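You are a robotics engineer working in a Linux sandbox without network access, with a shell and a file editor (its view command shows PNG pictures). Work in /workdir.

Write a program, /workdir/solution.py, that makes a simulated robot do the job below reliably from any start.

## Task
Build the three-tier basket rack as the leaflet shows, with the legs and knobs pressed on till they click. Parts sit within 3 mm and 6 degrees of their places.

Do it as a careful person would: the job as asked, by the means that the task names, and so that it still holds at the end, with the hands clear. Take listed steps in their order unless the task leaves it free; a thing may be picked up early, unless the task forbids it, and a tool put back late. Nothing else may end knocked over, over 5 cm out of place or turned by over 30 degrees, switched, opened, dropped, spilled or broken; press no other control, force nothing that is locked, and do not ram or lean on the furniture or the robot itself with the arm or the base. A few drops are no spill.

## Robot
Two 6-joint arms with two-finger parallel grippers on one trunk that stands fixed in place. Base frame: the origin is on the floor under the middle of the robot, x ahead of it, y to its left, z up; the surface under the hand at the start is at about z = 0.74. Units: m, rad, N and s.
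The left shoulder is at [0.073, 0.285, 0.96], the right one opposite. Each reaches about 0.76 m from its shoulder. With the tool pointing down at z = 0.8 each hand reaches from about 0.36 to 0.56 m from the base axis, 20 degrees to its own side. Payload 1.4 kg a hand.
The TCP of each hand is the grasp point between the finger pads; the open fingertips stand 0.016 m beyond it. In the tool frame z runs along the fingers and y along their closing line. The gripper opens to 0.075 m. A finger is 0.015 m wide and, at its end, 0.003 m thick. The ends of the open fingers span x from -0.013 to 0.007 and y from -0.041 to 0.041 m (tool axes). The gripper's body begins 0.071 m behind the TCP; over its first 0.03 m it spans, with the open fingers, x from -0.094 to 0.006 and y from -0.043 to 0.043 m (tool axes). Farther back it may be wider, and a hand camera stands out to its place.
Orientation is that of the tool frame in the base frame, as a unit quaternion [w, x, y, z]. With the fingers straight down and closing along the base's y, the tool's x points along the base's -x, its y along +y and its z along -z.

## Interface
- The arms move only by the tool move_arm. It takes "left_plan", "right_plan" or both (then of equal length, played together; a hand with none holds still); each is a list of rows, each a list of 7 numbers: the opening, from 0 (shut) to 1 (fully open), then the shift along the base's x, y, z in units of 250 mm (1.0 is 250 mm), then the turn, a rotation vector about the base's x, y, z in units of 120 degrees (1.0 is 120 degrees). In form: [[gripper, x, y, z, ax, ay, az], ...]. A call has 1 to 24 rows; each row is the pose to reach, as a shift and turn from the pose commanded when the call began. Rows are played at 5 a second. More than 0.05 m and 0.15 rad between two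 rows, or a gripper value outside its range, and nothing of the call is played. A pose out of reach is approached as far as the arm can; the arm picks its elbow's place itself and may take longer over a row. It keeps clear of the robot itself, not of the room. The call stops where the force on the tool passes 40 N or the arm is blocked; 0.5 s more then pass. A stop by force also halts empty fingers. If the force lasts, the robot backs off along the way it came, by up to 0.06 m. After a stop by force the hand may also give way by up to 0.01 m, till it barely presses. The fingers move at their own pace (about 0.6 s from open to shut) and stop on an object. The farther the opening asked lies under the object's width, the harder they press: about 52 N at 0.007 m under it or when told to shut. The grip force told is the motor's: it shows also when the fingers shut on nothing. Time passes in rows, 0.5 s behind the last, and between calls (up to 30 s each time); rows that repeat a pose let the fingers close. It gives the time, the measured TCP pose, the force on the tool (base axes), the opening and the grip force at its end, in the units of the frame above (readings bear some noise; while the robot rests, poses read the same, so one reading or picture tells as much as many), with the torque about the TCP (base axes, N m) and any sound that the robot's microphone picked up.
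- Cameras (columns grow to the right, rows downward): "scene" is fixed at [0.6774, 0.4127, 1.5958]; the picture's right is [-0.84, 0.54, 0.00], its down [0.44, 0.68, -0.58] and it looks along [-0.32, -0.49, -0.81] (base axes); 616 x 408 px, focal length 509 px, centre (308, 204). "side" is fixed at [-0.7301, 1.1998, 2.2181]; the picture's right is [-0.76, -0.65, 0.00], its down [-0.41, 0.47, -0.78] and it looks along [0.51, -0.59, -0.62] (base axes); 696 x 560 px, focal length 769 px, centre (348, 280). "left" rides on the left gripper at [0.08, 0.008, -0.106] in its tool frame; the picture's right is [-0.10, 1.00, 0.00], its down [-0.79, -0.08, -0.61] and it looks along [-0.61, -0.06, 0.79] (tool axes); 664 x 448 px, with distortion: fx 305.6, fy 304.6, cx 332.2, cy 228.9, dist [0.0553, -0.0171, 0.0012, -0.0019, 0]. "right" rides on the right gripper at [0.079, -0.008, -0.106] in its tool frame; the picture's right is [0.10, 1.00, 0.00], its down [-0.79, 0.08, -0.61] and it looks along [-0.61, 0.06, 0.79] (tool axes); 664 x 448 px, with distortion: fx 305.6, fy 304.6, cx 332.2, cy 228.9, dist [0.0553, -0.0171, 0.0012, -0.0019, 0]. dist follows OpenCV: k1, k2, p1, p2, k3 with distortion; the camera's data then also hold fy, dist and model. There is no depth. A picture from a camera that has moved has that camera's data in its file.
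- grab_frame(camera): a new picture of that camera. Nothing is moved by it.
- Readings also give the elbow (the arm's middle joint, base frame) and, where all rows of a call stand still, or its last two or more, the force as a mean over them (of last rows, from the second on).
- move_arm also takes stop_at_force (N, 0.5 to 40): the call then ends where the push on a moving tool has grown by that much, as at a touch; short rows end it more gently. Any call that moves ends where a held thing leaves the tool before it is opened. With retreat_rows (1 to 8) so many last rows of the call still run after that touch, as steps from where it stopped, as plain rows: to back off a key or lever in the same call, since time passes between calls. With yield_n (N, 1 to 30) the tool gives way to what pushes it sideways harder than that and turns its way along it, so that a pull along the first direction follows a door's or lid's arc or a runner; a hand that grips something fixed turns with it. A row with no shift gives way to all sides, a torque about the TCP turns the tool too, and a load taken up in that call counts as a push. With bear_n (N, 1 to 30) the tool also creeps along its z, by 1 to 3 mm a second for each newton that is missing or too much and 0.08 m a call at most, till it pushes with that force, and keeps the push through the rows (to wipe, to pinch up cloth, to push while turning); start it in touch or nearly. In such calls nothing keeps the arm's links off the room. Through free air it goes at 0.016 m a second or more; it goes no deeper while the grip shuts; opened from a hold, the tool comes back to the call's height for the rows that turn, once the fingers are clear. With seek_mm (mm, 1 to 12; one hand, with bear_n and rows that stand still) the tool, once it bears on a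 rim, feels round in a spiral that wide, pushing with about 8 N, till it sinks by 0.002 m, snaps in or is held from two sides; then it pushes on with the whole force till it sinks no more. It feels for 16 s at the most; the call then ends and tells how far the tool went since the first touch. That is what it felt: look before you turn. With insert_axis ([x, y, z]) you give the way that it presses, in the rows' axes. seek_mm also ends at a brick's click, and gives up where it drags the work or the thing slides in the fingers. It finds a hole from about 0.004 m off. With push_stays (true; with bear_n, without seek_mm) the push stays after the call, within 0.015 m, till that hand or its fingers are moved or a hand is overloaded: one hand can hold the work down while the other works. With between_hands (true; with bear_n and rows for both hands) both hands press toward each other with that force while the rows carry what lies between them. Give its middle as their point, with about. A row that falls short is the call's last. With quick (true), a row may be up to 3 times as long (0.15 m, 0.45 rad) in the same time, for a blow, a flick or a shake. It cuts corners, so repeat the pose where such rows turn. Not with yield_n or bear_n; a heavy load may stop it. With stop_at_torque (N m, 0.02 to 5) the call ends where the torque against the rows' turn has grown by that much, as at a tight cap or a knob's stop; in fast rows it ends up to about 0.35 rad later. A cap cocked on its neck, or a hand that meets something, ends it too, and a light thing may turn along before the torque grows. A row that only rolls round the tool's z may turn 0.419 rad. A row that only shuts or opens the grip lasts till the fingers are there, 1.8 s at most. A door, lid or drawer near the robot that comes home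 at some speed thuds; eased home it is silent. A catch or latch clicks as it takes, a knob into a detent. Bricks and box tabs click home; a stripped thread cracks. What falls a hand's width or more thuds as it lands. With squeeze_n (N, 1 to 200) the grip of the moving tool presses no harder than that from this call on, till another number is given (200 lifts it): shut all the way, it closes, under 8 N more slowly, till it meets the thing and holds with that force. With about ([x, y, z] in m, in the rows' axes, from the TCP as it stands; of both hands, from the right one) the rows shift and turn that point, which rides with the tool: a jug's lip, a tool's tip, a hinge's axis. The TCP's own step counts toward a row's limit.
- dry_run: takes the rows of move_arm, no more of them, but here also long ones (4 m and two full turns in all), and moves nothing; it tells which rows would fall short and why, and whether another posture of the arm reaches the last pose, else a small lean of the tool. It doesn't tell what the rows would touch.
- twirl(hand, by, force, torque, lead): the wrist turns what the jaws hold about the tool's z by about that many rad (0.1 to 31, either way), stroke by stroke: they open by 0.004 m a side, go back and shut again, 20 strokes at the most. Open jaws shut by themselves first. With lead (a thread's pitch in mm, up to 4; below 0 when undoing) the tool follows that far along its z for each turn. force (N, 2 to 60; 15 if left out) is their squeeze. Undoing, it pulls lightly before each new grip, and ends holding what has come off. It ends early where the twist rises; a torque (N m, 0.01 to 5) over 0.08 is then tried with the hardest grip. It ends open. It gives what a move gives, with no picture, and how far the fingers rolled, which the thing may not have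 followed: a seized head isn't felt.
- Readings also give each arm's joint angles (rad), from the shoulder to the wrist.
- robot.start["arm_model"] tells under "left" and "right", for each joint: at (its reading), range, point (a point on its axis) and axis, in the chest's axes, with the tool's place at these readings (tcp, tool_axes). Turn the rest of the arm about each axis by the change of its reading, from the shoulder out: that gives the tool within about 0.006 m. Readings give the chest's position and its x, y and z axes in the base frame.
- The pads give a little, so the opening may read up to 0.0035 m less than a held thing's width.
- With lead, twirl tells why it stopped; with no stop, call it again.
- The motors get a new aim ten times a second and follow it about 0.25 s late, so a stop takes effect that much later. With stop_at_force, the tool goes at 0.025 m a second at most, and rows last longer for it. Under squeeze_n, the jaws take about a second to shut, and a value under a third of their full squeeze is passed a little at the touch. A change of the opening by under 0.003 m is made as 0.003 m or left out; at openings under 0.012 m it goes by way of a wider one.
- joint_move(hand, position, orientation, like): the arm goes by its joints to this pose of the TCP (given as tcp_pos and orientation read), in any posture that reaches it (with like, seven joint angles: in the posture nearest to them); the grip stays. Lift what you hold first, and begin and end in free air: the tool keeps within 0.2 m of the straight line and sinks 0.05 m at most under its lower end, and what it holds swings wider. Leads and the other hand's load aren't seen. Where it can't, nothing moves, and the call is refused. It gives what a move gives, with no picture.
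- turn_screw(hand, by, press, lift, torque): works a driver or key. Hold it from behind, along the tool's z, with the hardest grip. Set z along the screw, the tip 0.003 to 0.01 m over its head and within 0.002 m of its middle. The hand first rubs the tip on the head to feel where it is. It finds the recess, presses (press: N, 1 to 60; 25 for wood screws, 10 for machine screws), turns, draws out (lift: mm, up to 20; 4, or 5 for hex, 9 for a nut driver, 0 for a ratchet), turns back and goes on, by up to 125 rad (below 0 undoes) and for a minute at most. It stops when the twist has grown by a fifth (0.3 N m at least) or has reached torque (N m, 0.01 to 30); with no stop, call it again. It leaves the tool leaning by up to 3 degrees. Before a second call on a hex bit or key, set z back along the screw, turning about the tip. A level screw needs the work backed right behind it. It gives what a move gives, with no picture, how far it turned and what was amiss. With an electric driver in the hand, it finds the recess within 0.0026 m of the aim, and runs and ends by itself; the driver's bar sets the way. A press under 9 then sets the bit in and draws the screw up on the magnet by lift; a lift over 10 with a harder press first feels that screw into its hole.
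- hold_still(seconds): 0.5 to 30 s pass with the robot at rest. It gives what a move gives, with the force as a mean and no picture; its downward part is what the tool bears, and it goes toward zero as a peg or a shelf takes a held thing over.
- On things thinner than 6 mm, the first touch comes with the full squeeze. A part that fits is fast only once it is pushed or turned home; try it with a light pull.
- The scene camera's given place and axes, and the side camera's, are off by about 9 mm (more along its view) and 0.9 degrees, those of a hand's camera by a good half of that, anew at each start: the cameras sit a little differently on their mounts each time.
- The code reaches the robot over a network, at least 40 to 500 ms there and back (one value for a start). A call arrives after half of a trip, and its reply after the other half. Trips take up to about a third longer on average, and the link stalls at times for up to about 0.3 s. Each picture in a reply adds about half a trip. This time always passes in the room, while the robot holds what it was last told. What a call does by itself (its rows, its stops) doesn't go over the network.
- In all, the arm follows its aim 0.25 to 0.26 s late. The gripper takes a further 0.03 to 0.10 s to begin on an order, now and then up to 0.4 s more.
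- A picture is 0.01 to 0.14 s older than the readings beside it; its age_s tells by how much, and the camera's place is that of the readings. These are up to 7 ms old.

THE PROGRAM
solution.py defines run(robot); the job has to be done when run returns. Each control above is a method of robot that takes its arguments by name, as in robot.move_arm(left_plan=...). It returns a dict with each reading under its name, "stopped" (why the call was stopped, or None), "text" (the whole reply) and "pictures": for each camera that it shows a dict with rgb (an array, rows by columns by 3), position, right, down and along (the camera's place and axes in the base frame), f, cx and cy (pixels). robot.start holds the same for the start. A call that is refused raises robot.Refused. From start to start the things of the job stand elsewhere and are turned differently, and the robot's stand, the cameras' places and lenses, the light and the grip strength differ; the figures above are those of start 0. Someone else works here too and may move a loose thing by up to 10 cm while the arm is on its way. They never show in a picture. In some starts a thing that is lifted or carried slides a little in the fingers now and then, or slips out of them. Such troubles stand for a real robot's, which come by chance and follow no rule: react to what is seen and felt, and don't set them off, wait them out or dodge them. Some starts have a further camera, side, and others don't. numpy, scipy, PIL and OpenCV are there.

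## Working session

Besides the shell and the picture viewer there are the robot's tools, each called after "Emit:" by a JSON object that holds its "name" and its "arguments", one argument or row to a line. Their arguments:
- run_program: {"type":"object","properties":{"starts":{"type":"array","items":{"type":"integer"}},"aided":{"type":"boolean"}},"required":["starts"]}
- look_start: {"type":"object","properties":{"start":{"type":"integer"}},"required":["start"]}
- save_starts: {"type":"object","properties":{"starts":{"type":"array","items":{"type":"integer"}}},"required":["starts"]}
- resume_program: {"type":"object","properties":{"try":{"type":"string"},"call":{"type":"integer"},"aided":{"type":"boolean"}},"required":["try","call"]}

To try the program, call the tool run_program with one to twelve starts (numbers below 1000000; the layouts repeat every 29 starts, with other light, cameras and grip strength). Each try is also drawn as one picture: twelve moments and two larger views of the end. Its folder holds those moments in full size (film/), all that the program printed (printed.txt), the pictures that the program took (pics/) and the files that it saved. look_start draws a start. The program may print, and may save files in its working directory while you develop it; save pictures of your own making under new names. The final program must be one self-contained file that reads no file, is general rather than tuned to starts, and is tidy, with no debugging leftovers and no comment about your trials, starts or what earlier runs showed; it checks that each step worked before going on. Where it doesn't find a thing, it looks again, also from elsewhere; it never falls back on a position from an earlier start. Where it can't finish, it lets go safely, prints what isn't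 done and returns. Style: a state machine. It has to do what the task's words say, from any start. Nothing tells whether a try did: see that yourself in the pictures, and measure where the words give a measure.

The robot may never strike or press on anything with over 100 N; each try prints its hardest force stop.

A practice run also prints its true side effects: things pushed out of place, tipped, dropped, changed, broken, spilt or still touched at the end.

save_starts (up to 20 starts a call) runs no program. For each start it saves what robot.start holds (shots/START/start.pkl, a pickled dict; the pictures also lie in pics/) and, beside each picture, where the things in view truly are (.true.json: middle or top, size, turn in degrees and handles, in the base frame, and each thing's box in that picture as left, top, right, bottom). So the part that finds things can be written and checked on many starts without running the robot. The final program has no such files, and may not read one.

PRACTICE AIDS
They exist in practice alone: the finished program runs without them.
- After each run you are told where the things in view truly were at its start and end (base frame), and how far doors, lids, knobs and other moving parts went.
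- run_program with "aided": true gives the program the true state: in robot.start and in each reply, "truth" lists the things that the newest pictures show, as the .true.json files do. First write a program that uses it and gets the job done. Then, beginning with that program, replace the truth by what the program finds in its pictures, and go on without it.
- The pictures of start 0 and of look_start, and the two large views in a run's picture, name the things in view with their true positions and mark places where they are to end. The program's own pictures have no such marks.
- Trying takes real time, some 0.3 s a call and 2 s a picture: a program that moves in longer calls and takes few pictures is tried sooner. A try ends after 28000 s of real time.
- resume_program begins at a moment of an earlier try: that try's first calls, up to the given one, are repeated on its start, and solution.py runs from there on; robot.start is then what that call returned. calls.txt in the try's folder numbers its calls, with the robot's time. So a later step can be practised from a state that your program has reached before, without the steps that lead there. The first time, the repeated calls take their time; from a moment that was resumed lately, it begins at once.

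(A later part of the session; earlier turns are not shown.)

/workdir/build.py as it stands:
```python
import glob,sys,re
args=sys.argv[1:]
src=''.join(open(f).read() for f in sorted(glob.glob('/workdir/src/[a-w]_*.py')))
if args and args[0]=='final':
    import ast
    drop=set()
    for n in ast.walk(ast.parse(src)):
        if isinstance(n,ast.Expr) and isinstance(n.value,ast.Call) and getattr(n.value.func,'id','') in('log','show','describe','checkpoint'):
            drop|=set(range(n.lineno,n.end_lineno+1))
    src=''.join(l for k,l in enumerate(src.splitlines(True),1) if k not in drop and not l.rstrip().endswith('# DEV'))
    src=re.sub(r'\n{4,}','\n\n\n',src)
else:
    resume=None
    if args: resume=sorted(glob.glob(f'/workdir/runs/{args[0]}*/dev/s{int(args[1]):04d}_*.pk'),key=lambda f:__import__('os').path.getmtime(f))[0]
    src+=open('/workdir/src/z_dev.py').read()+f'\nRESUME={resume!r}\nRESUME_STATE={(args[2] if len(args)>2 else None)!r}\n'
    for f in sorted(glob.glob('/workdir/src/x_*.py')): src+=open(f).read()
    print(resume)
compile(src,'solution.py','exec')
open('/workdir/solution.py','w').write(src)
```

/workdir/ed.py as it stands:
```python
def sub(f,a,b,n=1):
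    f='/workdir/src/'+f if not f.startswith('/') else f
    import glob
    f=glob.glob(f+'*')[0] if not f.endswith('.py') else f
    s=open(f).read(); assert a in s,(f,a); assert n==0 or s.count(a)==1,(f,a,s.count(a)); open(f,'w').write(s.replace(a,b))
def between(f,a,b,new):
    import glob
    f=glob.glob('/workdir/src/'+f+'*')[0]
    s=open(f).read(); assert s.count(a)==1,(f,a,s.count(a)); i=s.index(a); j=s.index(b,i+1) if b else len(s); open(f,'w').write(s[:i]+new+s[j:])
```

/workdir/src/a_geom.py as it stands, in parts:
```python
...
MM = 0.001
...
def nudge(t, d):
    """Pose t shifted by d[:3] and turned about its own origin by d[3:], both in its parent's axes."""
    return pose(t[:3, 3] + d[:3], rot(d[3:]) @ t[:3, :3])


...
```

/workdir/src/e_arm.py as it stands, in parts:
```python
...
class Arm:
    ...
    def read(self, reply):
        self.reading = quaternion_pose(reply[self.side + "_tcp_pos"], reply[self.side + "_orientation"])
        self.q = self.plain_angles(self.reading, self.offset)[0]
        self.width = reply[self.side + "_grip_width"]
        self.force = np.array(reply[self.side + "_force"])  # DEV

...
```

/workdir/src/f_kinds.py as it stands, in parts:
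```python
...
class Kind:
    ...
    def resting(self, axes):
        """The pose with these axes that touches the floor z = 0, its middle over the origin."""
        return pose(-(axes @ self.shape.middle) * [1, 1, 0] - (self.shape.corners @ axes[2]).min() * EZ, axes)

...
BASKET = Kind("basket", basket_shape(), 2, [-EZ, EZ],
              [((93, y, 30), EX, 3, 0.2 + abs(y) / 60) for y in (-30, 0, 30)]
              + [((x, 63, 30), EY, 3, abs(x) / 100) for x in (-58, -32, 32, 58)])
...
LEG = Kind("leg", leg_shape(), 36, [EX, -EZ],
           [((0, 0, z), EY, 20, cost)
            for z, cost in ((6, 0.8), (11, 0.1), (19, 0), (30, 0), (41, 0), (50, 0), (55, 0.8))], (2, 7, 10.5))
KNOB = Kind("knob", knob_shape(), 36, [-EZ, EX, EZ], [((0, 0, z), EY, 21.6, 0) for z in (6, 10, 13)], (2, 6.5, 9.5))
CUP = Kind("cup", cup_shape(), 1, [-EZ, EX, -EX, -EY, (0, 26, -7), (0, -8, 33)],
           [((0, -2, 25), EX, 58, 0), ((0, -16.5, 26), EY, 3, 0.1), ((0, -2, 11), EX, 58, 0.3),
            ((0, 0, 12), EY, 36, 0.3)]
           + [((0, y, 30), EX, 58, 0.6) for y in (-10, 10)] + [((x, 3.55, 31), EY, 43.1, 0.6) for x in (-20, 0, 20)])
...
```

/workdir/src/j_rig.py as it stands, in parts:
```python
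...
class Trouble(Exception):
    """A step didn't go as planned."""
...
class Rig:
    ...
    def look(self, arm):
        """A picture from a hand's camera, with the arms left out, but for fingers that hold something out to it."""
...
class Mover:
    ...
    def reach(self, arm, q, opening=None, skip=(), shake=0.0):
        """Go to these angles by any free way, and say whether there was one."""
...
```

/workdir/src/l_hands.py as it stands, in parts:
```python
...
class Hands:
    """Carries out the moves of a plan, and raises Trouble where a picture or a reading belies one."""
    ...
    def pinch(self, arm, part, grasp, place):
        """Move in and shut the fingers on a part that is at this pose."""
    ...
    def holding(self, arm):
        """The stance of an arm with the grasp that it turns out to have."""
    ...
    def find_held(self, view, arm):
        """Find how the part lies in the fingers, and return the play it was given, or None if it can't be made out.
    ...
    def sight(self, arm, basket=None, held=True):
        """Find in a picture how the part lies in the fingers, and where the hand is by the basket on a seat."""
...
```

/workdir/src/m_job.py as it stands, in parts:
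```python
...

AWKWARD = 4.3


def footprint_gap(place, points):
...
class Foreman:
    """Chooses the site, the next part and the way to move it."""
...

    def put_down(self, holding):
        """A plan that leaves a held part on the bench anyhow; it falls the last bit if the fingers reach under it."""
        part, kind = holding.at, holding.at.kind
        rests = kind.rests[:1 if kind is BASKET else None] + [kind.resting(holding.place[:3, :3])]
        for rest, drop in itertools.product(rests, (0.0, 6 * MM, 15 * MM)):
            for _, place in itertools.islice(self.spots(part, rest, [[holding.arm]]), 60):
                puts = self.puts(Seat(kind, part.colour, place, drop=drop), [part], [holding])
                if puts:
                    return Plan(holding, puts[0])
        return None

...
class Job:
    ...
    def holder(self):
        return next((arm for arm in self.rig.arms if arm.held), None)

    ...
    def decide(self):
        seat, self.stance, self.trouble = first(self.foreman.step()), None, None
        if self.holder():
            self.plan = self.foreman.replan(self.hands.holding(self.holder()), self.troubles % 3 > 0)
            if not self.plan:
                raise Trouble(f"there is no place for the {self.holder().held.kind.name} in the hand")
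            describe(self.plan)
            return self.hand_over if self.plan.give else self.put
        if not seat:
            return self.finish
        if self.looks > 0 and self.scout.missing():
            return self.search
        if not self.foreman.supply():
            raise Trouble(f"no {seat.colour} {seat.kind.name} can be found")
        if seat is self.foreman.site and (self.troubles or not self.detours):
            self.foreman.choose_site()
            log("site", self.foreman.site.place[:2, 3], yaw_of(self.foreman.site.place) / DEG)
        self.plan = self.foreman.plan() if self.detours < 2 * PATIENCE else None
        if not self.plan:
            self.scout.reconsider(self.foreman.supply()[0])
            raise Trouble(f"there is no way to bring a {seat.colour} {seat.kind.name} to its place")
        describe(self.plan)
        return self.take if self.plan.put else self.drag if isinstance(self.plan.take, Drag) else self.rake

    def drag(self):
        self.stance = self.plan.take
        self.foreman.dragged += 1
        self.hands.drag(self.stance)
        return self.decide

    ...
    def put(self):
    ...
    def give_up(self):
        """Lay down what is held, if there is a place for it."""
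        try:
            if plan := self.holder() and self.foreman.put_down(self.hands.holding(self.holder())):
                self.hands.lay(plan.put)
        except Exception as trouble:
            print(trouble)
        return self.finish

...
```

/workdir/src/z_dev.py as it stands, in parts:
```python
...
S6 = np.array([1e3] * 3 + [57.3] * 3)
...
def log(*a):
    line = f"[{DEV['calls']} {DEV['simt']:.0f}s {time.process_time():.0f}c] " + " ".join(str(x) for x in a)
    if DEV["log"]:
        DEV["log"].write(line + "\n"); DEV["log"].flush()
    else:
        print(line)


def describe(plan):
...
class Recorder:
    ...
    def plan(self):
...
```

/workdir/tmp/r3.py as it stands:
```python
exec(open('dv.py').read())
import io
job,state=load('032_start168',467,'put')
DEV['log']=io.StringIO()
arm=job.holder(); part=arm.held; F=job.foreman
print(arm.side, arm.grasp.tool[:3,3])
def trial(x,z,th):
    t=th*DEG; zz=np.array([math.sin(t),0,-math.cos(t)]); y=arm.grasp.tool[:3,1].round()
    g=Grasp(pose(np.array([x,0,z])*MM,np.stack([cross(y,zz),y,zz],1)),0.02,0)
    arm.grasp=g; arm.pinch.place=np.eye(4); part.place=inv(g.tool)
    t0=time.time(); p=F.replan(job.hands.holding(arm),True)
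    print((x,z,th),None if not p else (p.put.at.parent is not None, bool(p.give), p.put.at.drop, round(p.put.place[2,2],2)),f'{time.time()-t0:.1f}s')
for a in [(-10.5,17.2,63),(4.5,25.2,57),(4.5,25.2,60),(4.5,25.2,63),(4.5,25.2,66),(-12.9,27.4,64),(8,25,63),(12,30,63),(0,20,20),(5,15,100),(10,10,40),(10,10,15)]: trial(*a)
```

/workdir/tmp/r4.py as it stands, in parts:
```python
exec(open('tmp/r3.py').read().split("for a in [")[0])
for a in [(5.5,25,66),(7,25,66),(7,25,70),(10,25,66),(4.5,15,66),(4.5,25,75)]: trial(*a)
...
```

View /workdir/tmp/a.png

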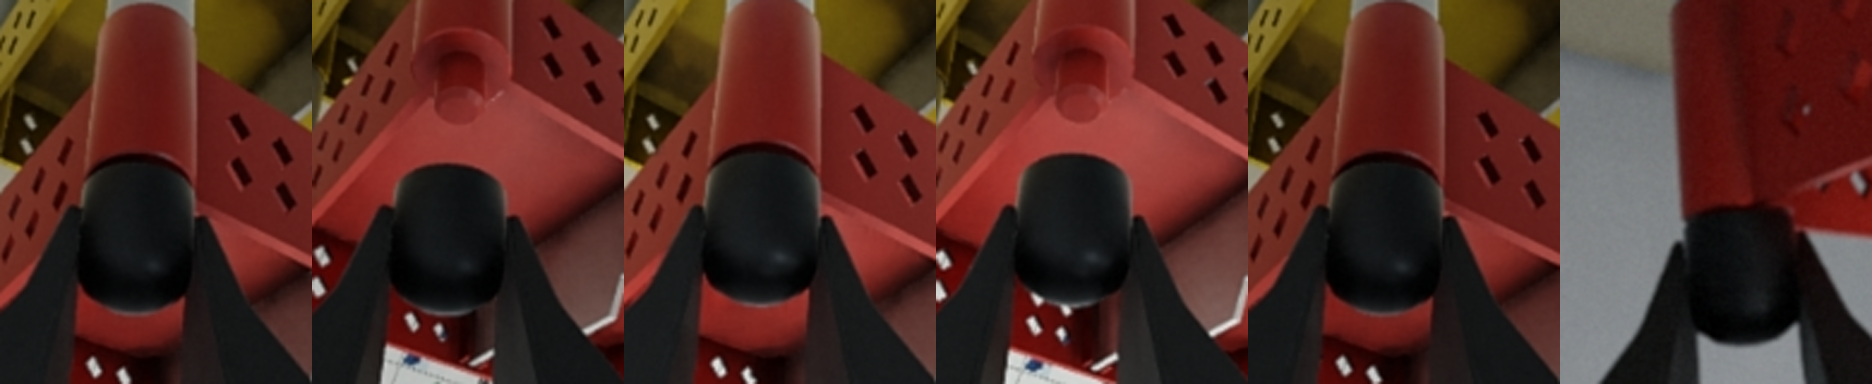

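```bash
cd /workdir && cat > tmp/e.py <<'E'
from ed import *
sub('m_','''    def put_down(self, holding):
        """A plan that leaves a held part on the bench anyhow; it falls the last bit if the fingers reach under it."""
        part, kind = holding.at, holding.at.kind
        rests = kind.rests[:1 if kind is BASKET else None] + [kind.resting(holding.place[:3, :3])]
        for rest, drop in itertools.product(rests, (0.0, 6 * MM, 15 * MM)):
''','''    def put_down(self, holding, drops=DROPS[:3]):
        """A plan that leaves a held part on the bench anyhow; it falls the last bit if the fingers reach under it."""
        part, kind = holding.at, holding.at.kind
        rests = kind.rests[:1 if kind is BASKET else None] + [kind.resting(holding.place[:3, :3])]
        for rest, drop in itertools.product(rests, drops):
''')
sub('m_','AWKWARD = 4.3\n','AWKWARD = 4.3\nDROPS = np.array([0, 6, 15, 22, 30, 42]) * MM\n')
sub('m_','''            if not self.plan:
                raise Trouble(f"there is no place for the {self.holder().held.kind.name} in the hand")
            describe(self.plan)
''','''            if not self.plan:
                return self.inspect
            describe(self.plan)
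''')
sub('m_','''    def drag(self):
        self.stance = self.plan.take
''','''    def inspect(self):
        """The held part can't be put anywhere as it seems to lie in the fingers, so look at it from elsewhere."""
        arm = self.holder()
        self.mover.reach(arm, arm.parking)
        self.hands.find_held(self.rig.look(arm), arm)
        self.plan = self.foreman.put_down(self.hands.holding(arm), DROPS)
        if not self.plan:
            raise Trouble(f"there is no place for the {arm.held.kind.name} in the hand")
        describe(self.plan)
        return self.put

    def drag(self):
        self.stance = self.plan.take
''')
sub('m_','self.foreman.put_down(self.hands.holding(self.holder())):','self.foreman.put_down(self.hands.holding(self.holder()), DROPS):')
E
PYTHONPATH=. python3 tmp/e.py && sed -n 112,183p src/z_dev.py; cat src/k_scout.py
```

```text
        return call


FORCE_DRAGS = False


def force_drags(stages):
    plain, stages = Foreman.plan, list(stages)

    def plan(self):
        k = next(k for k, step in enumerate(self.steps) if any(not seat.part for seat in step))
        if k in stages:
            stages.remove(k)
            top = max((b for b in self.world.parts if b.built and b.kind is BASKET), key=lambda b: b.middle()[2])
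            takes, here = self.takes(top), self.site.place
            for _ in range(40):
                shift = np.array([RANDOM.uniform(max(self.world.near + 0.082, 0.41), 0.47), RANDOM.uniform(-0.09, 0.05), here[2, 3]]) - here[:3, 3]
                drags = self.planner.drags(takes, shift, 0, []) if np.linalg.norm(shift) > 0.03 else []
                if drags:
                    self.dragged = 0
                    return Plan(drags[0])
            log("no forced drag", k, len(takes))
        return plain(self)
    Foreman.plan = plan


FORCE_DIVIDER = False


def force_divider(mode):
    plain, left = Foreman.bring, [2]

    def bring(self, takes):
        seat = self.step()[0]
        if seat.kind is DIVIDER and seat.parent.colour == "red" and left[0] and takes and not takes[0].arm.held:
            left[0] -= 1
            takes = [take for take in takes if take.at in self.supply()]
            if mode == 1:
                plan = self.planner.connect(DIVIDER, [t for t in takes if abs(t.grasp.tool[0, 3]) > 0.028], self.puts(seat, []), [], False)
            else:
                plan = self.planner.connect(DIVIDER, takes, [p for p in self.puts(seat, []) if p.arm is not takes[0].arm], [])
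            log("forced divider", mode, bool(plan))
            if plan:
                return plan
        return plain(self, takes)
    Foreman.bring = bring


def run(robot):
    if FORCE_DIVIDER and int(abs(robot.start["right_tcp_pos"][0]) * 1e4) % 3:
        force_divider(int(abs(robot.start["right_tcp_pos"][0]) * 1e4) % 3)
    if FORCE_DRAGS and int(abs(robot.start["right_tcp_pos"][0]) * 1e4) % 2:
        force_drags(np.random.default_rng(int(abs(robot.start["right_tcp_pos"][1]) * 1e4)).choice(np.arange(1, 10), 4, False))
    os.makedirs("dev", exist_ok=True)
    DEV["dir"] = "dev"; DEV["log"] = open("log.txt", "w")
    rec = Recorder(robot)
    pickle.dump(robot.start, open("dev/start.pk", "wb"))
    global print
    say = print
    print = lambda *a: (log("PRINT", *a), say(*a))
    try:
        if RESUME:
            job, state = restore(RESUME, rec)
            state = getattr(job, RESUME_STATE) if RESUME_STATE else state
        else:
            job = Job(rec); state = job.survey
        job.run(state)
    except SystemExit:
        pass
    except Exception:
        log(traceback.format_exc()); say(traceback.format_exc()[-600:])
    say("calls", DEV["calls"], "sim", DEV["simt"], "cpu", round(time.process_time()), "real", round(time.time() - DEV["t0"]))


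# ---------------------------------------------------------------- looking for the parts

SURE = 0.2


def overlap(first, second):
    """Whether two parts can't both be where they seem to be."""
    depth = -first.shape.distance(apply(inv(first.world()) @ second.world(), second.kind.skin)).min()
    apart = np.linalg.norm(first.middle() - second.middle())
    return depth > 2.5 * MM or first.kind is second.kind and apart < 0.4 * first.shape.radius


class Scout:
    """Keeps the world's list of parts true to the pictures."""

    def __init__(self, rig, world, mover):
        self.rig, self.world, self.mover = rig, world, mover
        self.spots = CELLS[3:-6:2, 4:-4:2, 0].reshape(-1, 3)
        self.unseen = np.where(self.spots[:, 1] < 0.42, 1.0, 0.2)
        self.searches = 0

    def of(self, kind, colour):
        """The parts of a kind, the surest first."""
        return sorted((part for part in self.world.bodies() if part.kind is kind and part.colour == colour),
                      key=lambda part: -part.trust())

    def sure(self, kind, colour):
        """The parts of a kind that the pictures bear out and that have bench round them, as many as the kit has."""
        parts = [part for part in self.of(kind, colour) if part.trust() >= SURE and (
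            part.parent or self.world.bare(ring(*part.middle(), part.shape.radius + 0.015)).mean() > 0.35)]
        return parts[:KIT[kind, colour]]

    def missing(self):
        return [sort for sort, count in KIT.items() if len(self.sure(*sort)) < count]

    def observe(self, view, fitted=None):
        """Follow, drop and add loose parts by what a picture shows; one may have been fitted to it already."""
        doubts = []
        for part in [part for part in self.world.lying() if part is not fitted]:
            seen = self.follow(view, part)
            seen.score -= UNUSUAL * part.kind.tipped(part.place)
            if seen.shown > 0.5 and seen.score < 0.8:
                doubts.append((part, seen))
        lacking = self.missing()
        for (kind, colour), count in KIT.items():
            doubted = [(part, seen) for part, seen in doubts if part.kind is kind and part.colour == colour]
            if not doubted and ((kind, colour) not in lacking or kind is DIVIDER and (HOLDER, "wood") in lacking):
                continue
            known = [body for part in self.world.parts if all(part is not d for d, _ in doubted)
                     for body in [part] + part.contents]
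            for new in find(view, kind, colour, known):
                old = next((d for d in doubted if overlap(d[0], new)), None)
                if old:
                    doubted.remove(old)
                    if new.score > old[1].score + 0.03:
                        old[0].place = new.place
                    old[0].credit(new.score)
                elif self.plausible(new):
                    new.credit(new.score)
                    self.world.parts.append(new)
            for part, seen in doubted:
                if seen.score < 0.45:
                    self.forget(part)
            for extra in self.of(kind, colour)[count + (count > 1):]:
                self.world.remove(extra)
        self.weed()
        self.world.carve(view)

    def weed(self):
        """Of two loose parts that seem to be in one place, drop the less sure, if they are alike or it is in doubt."""
        for weak, strong in itertools.combinations(sorted(self.world.lying(), key=Part.trust), 2):
            if (weak.kind is strong.kind or weak.trust() < 0.5) and overlap(strong, weak):
                log("weeded", weak.kind.name, weak.trust(), weak.middle(), strong.kind.name, strong.trust(), strong.middle())
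                self.world.remove(weak)

    def follow(self, view, part):
        """Fit a known part to a picture, and keep the fit if it is good and from about as near as the last."""
        others, before = self.world.bodies(), part.place
        seen = Evidence(view, part, others)
        if seen.shown < 0.12:
            return seen
        seen = settle(view, part, others, {part: loose(0.004, 0.08)}, (7, 3))
        distance = np.linalg.norm(part.middle() - view.world()[:3, 3]) / max(seen.shown, 0.1) ** 0.5
        moved = np.linalg.norm(part.place[:3, 3] - before[:3, 3]) > 0.01 * (1 + distance)
        if (seen.score > 0.6 or seen.edges > 0.75) and (distance < 1.3 * part.distance or moved and seen.score > 0.8):
            part.place, part.distance = part.kind.level(part.place, before), distance
        else:
            part.place = before
        if seen.shown > 0.5 and seen.score >= 0.8:
            part.credit(seen.score)
        return seen

    def plausible(self, part):
        """Whether a new part lies on the bench, about within reach and clear of the others."""
        return (apply(part.place, part.kind.skin)[:, 0].min() > BENCH_LOW[0] - 0.01
                and reach_to(part.middle(), self.rig.arms) < 0.71 + part.shape.radius
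                and not any(overlap(body, part) for body in self.world.standing()))

    def viewpoint(self, arm, points, weights, count=300, heights=(0.88, 1.02), normal=None):
        """Angles from which a hand's camera sees much of these points: nearby, from above and along any normal."""
        centre = points[RANDOM.choice(len(points), count, p=weights / weights.sum())]
        azimuth = np.arctan2(centre[:, 1] - arm.foot[1], centre[:, 0] - arm.foot[0])
        tilt, swing, roll = RANDOM.uniform([-15, -35, -90], [45, 35, 90], (count, 3)).T * DEG
        axes = turns(azimuth, 2) @ turns(math.pi - tilt, 1) @ turns(swing, 0) @ turns(roll, 2)
        sight = axes @ unit(np.array([-0.3, 0, 1]))
        drop = RANDOM.uniform(*heights, count) + 0.1 - centre[:, 2]
        eyes = centre + sight * (drop / np.minimum(sight[:, 2], -0.3))[:, None] + RANDOM.normal(0, 0.02, (count, 3))
        tools = poses(eyes - axes @ CAMERA, axes)
        q, slack = arm.solve(tools)
        facing = np.ones(count) if normal is None else (sight @ normal) ** 2
        ok = (slack > 0.1) & (sight[:, 2] < (-0.6 if normal is None else -0.52)) & (facing > 0.3)
        if ok.any():
            other = arm.other.balls(arm.other.q if arm.other.held else arm.other.parking, OPEN, arm.other.load())
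            ok[ok] = self.world.room(*arm.balls(q[ok], OPEN), other=other) > 0.03
        gains = []
        for camera in tools[ok] @ arm.mount:
            seen = apply(inv(camera), points)
            x, y = (seen[:, :2] / np.maximum(seen[:, 2:], 1e-3)).T
            shown = (np.abs(x) < 0.95) & (y > -0.66) & (y < 0.12)
            gains.append((weights * shown / np.maximum(np.linalg.norm(seen, axis=1), 0.3) ** 2).sum())
        return [q[ok][k] for k in np.argsort(-facing[ok] * gains)[:4]]

    def visit(self, arm, viewpoints):
        """A picture from the first of these viewpoints that the arm can get to, fixed in the base frame."""
        arm.trim = np.eye(4)
        for q in viewpoints:
            if self.mover.reach(arm, q, OPEN, shake=0.75):
                view = self.rig.look(arm)
                view.attach(None)
                return view
        return None

    def note(self, view):
        """Mark the spots of the bench that a picture showed well, and less so those that were far or hidden."""
        ok, eye = view.shown(apply(inv(view.world()), self.spots))[1], view.world()[:3, 3]
        self.unseen[ok] *= 0.6
        ok &= np.linalg.norm(self.spots - eye, axis=1) < 0.5
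        for body in self.world.standing():
            into = inv(body.world())
            ok[ok] = np.isinf(body.shape.hit(apply(into, eye), (self.spots[ok] - eye) @ into[:3, :3].T))
        self.unseen[ok] *= 0.17

    def survey(self):
        """Look at the baskets from both hands to learn the arms' faults, and find the parts in these pictures."""
        self.world.carve(self.rig.overlook("scene"))
        for arm in self.rig.arms[::-1]:
            self.mover.park(arm)
        cameras = [camera for camera in ("scene", "side") if camera in self.rig.robot.start["pictures"]]
        fixed = [self.rig.overlook(camera) for camera in cameras]
        wide = loose(0.02, 0.2, 0.012, 0.05)
        for view in fixed:
            self.world.carve(view)
        rough = [part for colour in TIERS for part in find(fixed[0], BASKET, colour, [], BASKET.rests[:1], wide)[:1]]
        corners = np.array([apply(part.place, corner) for part in rough for corner in POSTS]).reshape(-1, 3)
        shots, sightings, unknown = [], [], np.where(self.world.clean(self.spots), 0.4, 1.5)
        for arm in self.rig.arms:
            count, weights = 0, np.where(np.linalg.norm(corners - arm.foot, axis=1) < 0.78, 25.0, 0.1)
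            for _ in range(8):
                near = np.linalg.norm(self.spots - arm.foot, axis=1) < 0.7
                view = self.visit(arm, self.viewpoint(arm, np.vstack([self.spots, corners]),
                                                      np.append(self.unseen * near * unknown + 1e-3, weights), 120))
                if view:
                    shots.append((arm, arm.q, view))
                    self.note(view)
                    weights[view.shown(apply(inv(view.place), corners))[1]] *= 0.7
                    found = self.sightings(arm, view, wide)
                    sightings += found
                    count += bool(found)
                if count == 4:
                    break
        if not sightings:
            raise Trouble("no basket can be seen")
        for colour, place in calibrate(self.rig.arms, sightings).items():
            self.world.parts.append(Part(BASKET, colour, place))
            self.world.parts[-1].credit(1.0)
        self.world.unknown[:], self.world.cleanness[:] = True, 0
        for camera, view in zip(cameras, fixed):
            Fit([view], {view: [0.012] * 3 + [0.02] * 3}, self.world.parts, reach=20)
            self.rig.cameras[camera] = view.place
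        for arm, q, view in shots:
            view.place = arm.tool(q) @ arm.mount
            self.observe(view)
        for view in fixed:
            self.world.carve(view)
        for arm in self.rig.arms:
            arm.update()

    @staticmethod
    def sightings(arm, view, free):
        found = []
        for colour in TIERS:
            for part in find(view, BASKET, colour, [], BASKET.rests[:1], free, 0.76)[:1]:
                fit = Fit([view], {part: 2 * free}, [part], reach=3)
                turn = np.kron(np.eye(2), arm.node.place[:3, :3].T)
                found.append((arm, arm.q, colour, inv(arm.node.place) @ part.place, turn @ fit.spread(part) @ turn.T))
        return found

    def focus(self, arm, part, least=0.6):
        """Find a part anew from close by, and by it how high the hand is."""
        whole, view = part.parent if isinstance(part.parent, Part) else part, self.rig.look(arm)
        free = {whole: loose(4 * MM, 4 * DEG, *RIGID), arm.node: loose(*RIGID, 3 * MM, 0.5 * DEG)}
        priors = whole.place, arm.node.place
        seen = settle(view, whole, self.world.bodies(), free, (7, 3, NUDGES, 20, 30))
        log("focus", part.kind.name, f"shown {seen.shown:.2f} score {seen.score:.2f} edges {seen.edges:.2f}", gap(whole.place, priors[0]) * S6, gap(arm.node.place, priors[1]) * S6)
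        show(view, [whole] + whole.contents, self.world.bodies())
        if max(seen.score, seen.edges) < least:
            whole.place, arm.node.place = priors
            self.observe(view)
            self.doubt(whole)
            raise Trouble(f"the {whole.kind.name} can't be made out where it was")
        whole.place, whole.distance = whole.kind.level(whole.place, priors[0]), 0.2
        arm.trim = arm.node.place @ inv(arm.tool(arm.q))
        self.observe(view, whole if seen.score > 0.75 or whole.kind is not CUP else None)
        if part is not whole and (seen := Evidence(view, part, self.world.bodies())).score < least and seen.edges < 0.8:
            raise Trouble(f"the {part.kind.name} can't be made out in its holder")

    def doubt(self, part):
        """Have the next search look for a part again, first where it was."""
        part.credits = 0.0
        self.unseen += 30 * self.around(part)

    def around(self, part):
        return np.exp(-(np.linalg.norm((self.spots - part.middle())[:, :2], axis=1) / 0.1) ** 2)

    def forget(self, part):
        self.doubt(part)
        self.world.remove(part)

    def reconsider(self, part):
        """Doubt a part, and forget the small ones at its place, to find them afresh."""
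        self.doubt(part)
        for other in self.world.lying():
            if other.kind in (LEG, KNOB, CUP) and np.linalg.norm(other.middle() - part.middle()) < 0.08:
                self.forget(other)

    def face(self, arm, body, normal=None):
        """A picture of a body from some place over it."""
        points = apply(body.world(), body.kind.skin)
        heights = points[:, 2].max() + np.array([-0.03, 0.15])
        return self.visit(arm, self.viewpoint(arm, points, np.ones(len(points)), 4000, heights, normal))

    def refind(self, seat):
        """Find the rack anew by the basket on this seat, its top one."""
        site, free = seat.chain()[-1], [arm for arm in self.rig.arms if not arm.held]
        for attempt in range(5):
            view = self.face(free[attempt % len(free)], seat.part) if attempt else self.rig.overlook("scene")
            found = view and find(view, BASKET, seat.colour, [], BASKET.rests[:1], least=0.62, level=seat.world()[2, 3])
            if found:
                shift = BASKET.nearest_spin(found[0].place, seat.world()) @ inv(seat.world())
                log("refound", attempt, found[0].score, gap(shift @ site.place, site.place) * S6)
                site.place = BASKET.level(shift @ site.place, site.place)
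                return
        raise Trouble("the rack can't be found")

    def search(self):
        """Take one more picture: of where the bench has been seen least, or every other time of a doubtful part."""
        interest = self.unseen * np.where(self.world.clean(self.spots), 0.2, 1)
        doubtful = [part for sort in self.missing() for part in self.of(*sort) if part not in self.sure(*sort)]
        self.searches += 1
        if doubtful and self.searches % 2:
            interest = self.around(RANDOM.choice(doubtful))
        wants = [interest * (np.linalg.norm(self.spots - arm.foot, axis=1) < 0.76) for arm in self.rig.arms]
        arm, weights = max(zip(self.rig.arms, wants), key=lambda pair: pair[1].sum() * RANDOM.uniform(0.5, 1))
        view = self.visit(arm, self.viewpoint(arm, self.spots, weights + 1e-9))
        if view:
            self.observe(view)
            self.note(view)
        self.unseen *= 0.9
        self.unseen += 0.002
```

```bash
cd /workdir && cat > tmp/e.py <<'E'
from ed import *
sub('z_','''def run(robot):
''','''FORCE_FALSE = True


def force_false_fits(seed):
    rng = np.random.default_rng(seed)
    plain_slide, plain_replan, armed, count = Hands.slide_on, Foreman.replan, [], {}
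    picks = {(LEG, int(rng.integers(1, 9))), [(KNOB, 2), (CUP, 1), (BASKET, 1), (LEG, 9)][seed % 4]}

    def slide_on(self, arm, seat):
        count[seat.kind] = count.get(seat.kind, 0) + 1
        if (seat.kind, count[seat.kind]) in picks:
            self.sight(arm, seat.guide)
            size = 0.6 if seat.kind in (KNOB, BASKET) else 1
            way = np.array([rng.uniform(14, 21), 0, rng.uniform(-14, 4), 0, rng.uniform(-10, 10), 0]) * size / S6
            arm.pinch.place = nudge(arm.pinch.place, way)
            log("FALSE FIT", seat.kind.name, way * S6)
            armed.append(1)
            raise Trouble("test of a false fit")
        return plain_slide(self, arm, seat)

    def replan(self, holding, persist):
        return None if armed and armed.pop() else plain_replan(self, holding, persist)
    Hands.slide_on, Foreman.replan = slide_on, replan


def run(robot):
    if FORCE_FALSE:
        force_false_fits(int(abs(robot.start["right_tcp_pos"][0]) * 1e4))
''')
E
PYTHONPATH=. python3 tmp/e.py && grep -n "^S6" src/z_dev.py; python3 build.py && python3 lint.py 400 | tail -3; cat > tmp/r5.py <<'E'
exec(open('tmp/r3.py').read().split("for a in [")[0])
for a in [(10,25,66),(18,25,66),(24,10,66),(28,5,70)]:
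    trial(*a); p=F.put_down(job.hands.holding(arm),DROPS); print('  rough',p and (p.put.at.drop,round(p.put.place[2,2],2)))
E
python3 tmp/r5.py
```

```text
6:S6 = np.array([1e3] * 3 + [57.3] * 3)
None
unused run
unused local drawn 3311 {'P', 'n'}
undefined []
right [-0.01  0.    0.02]
(10, 25, 66) None 1.8s
  rough (np.float64(0.022), np.float64(0.0))
(18, 25, 66) None 1.7s
  rough (np.float64(0.03), np.float64(0.0))
(24, 10, 66) None 1.7s
  rough (np.float64(0.042), np.float64(0.0))
(28, 5, 70) None 1.7s
  rough (np.float64(0.042), np.float64(0.0))
```

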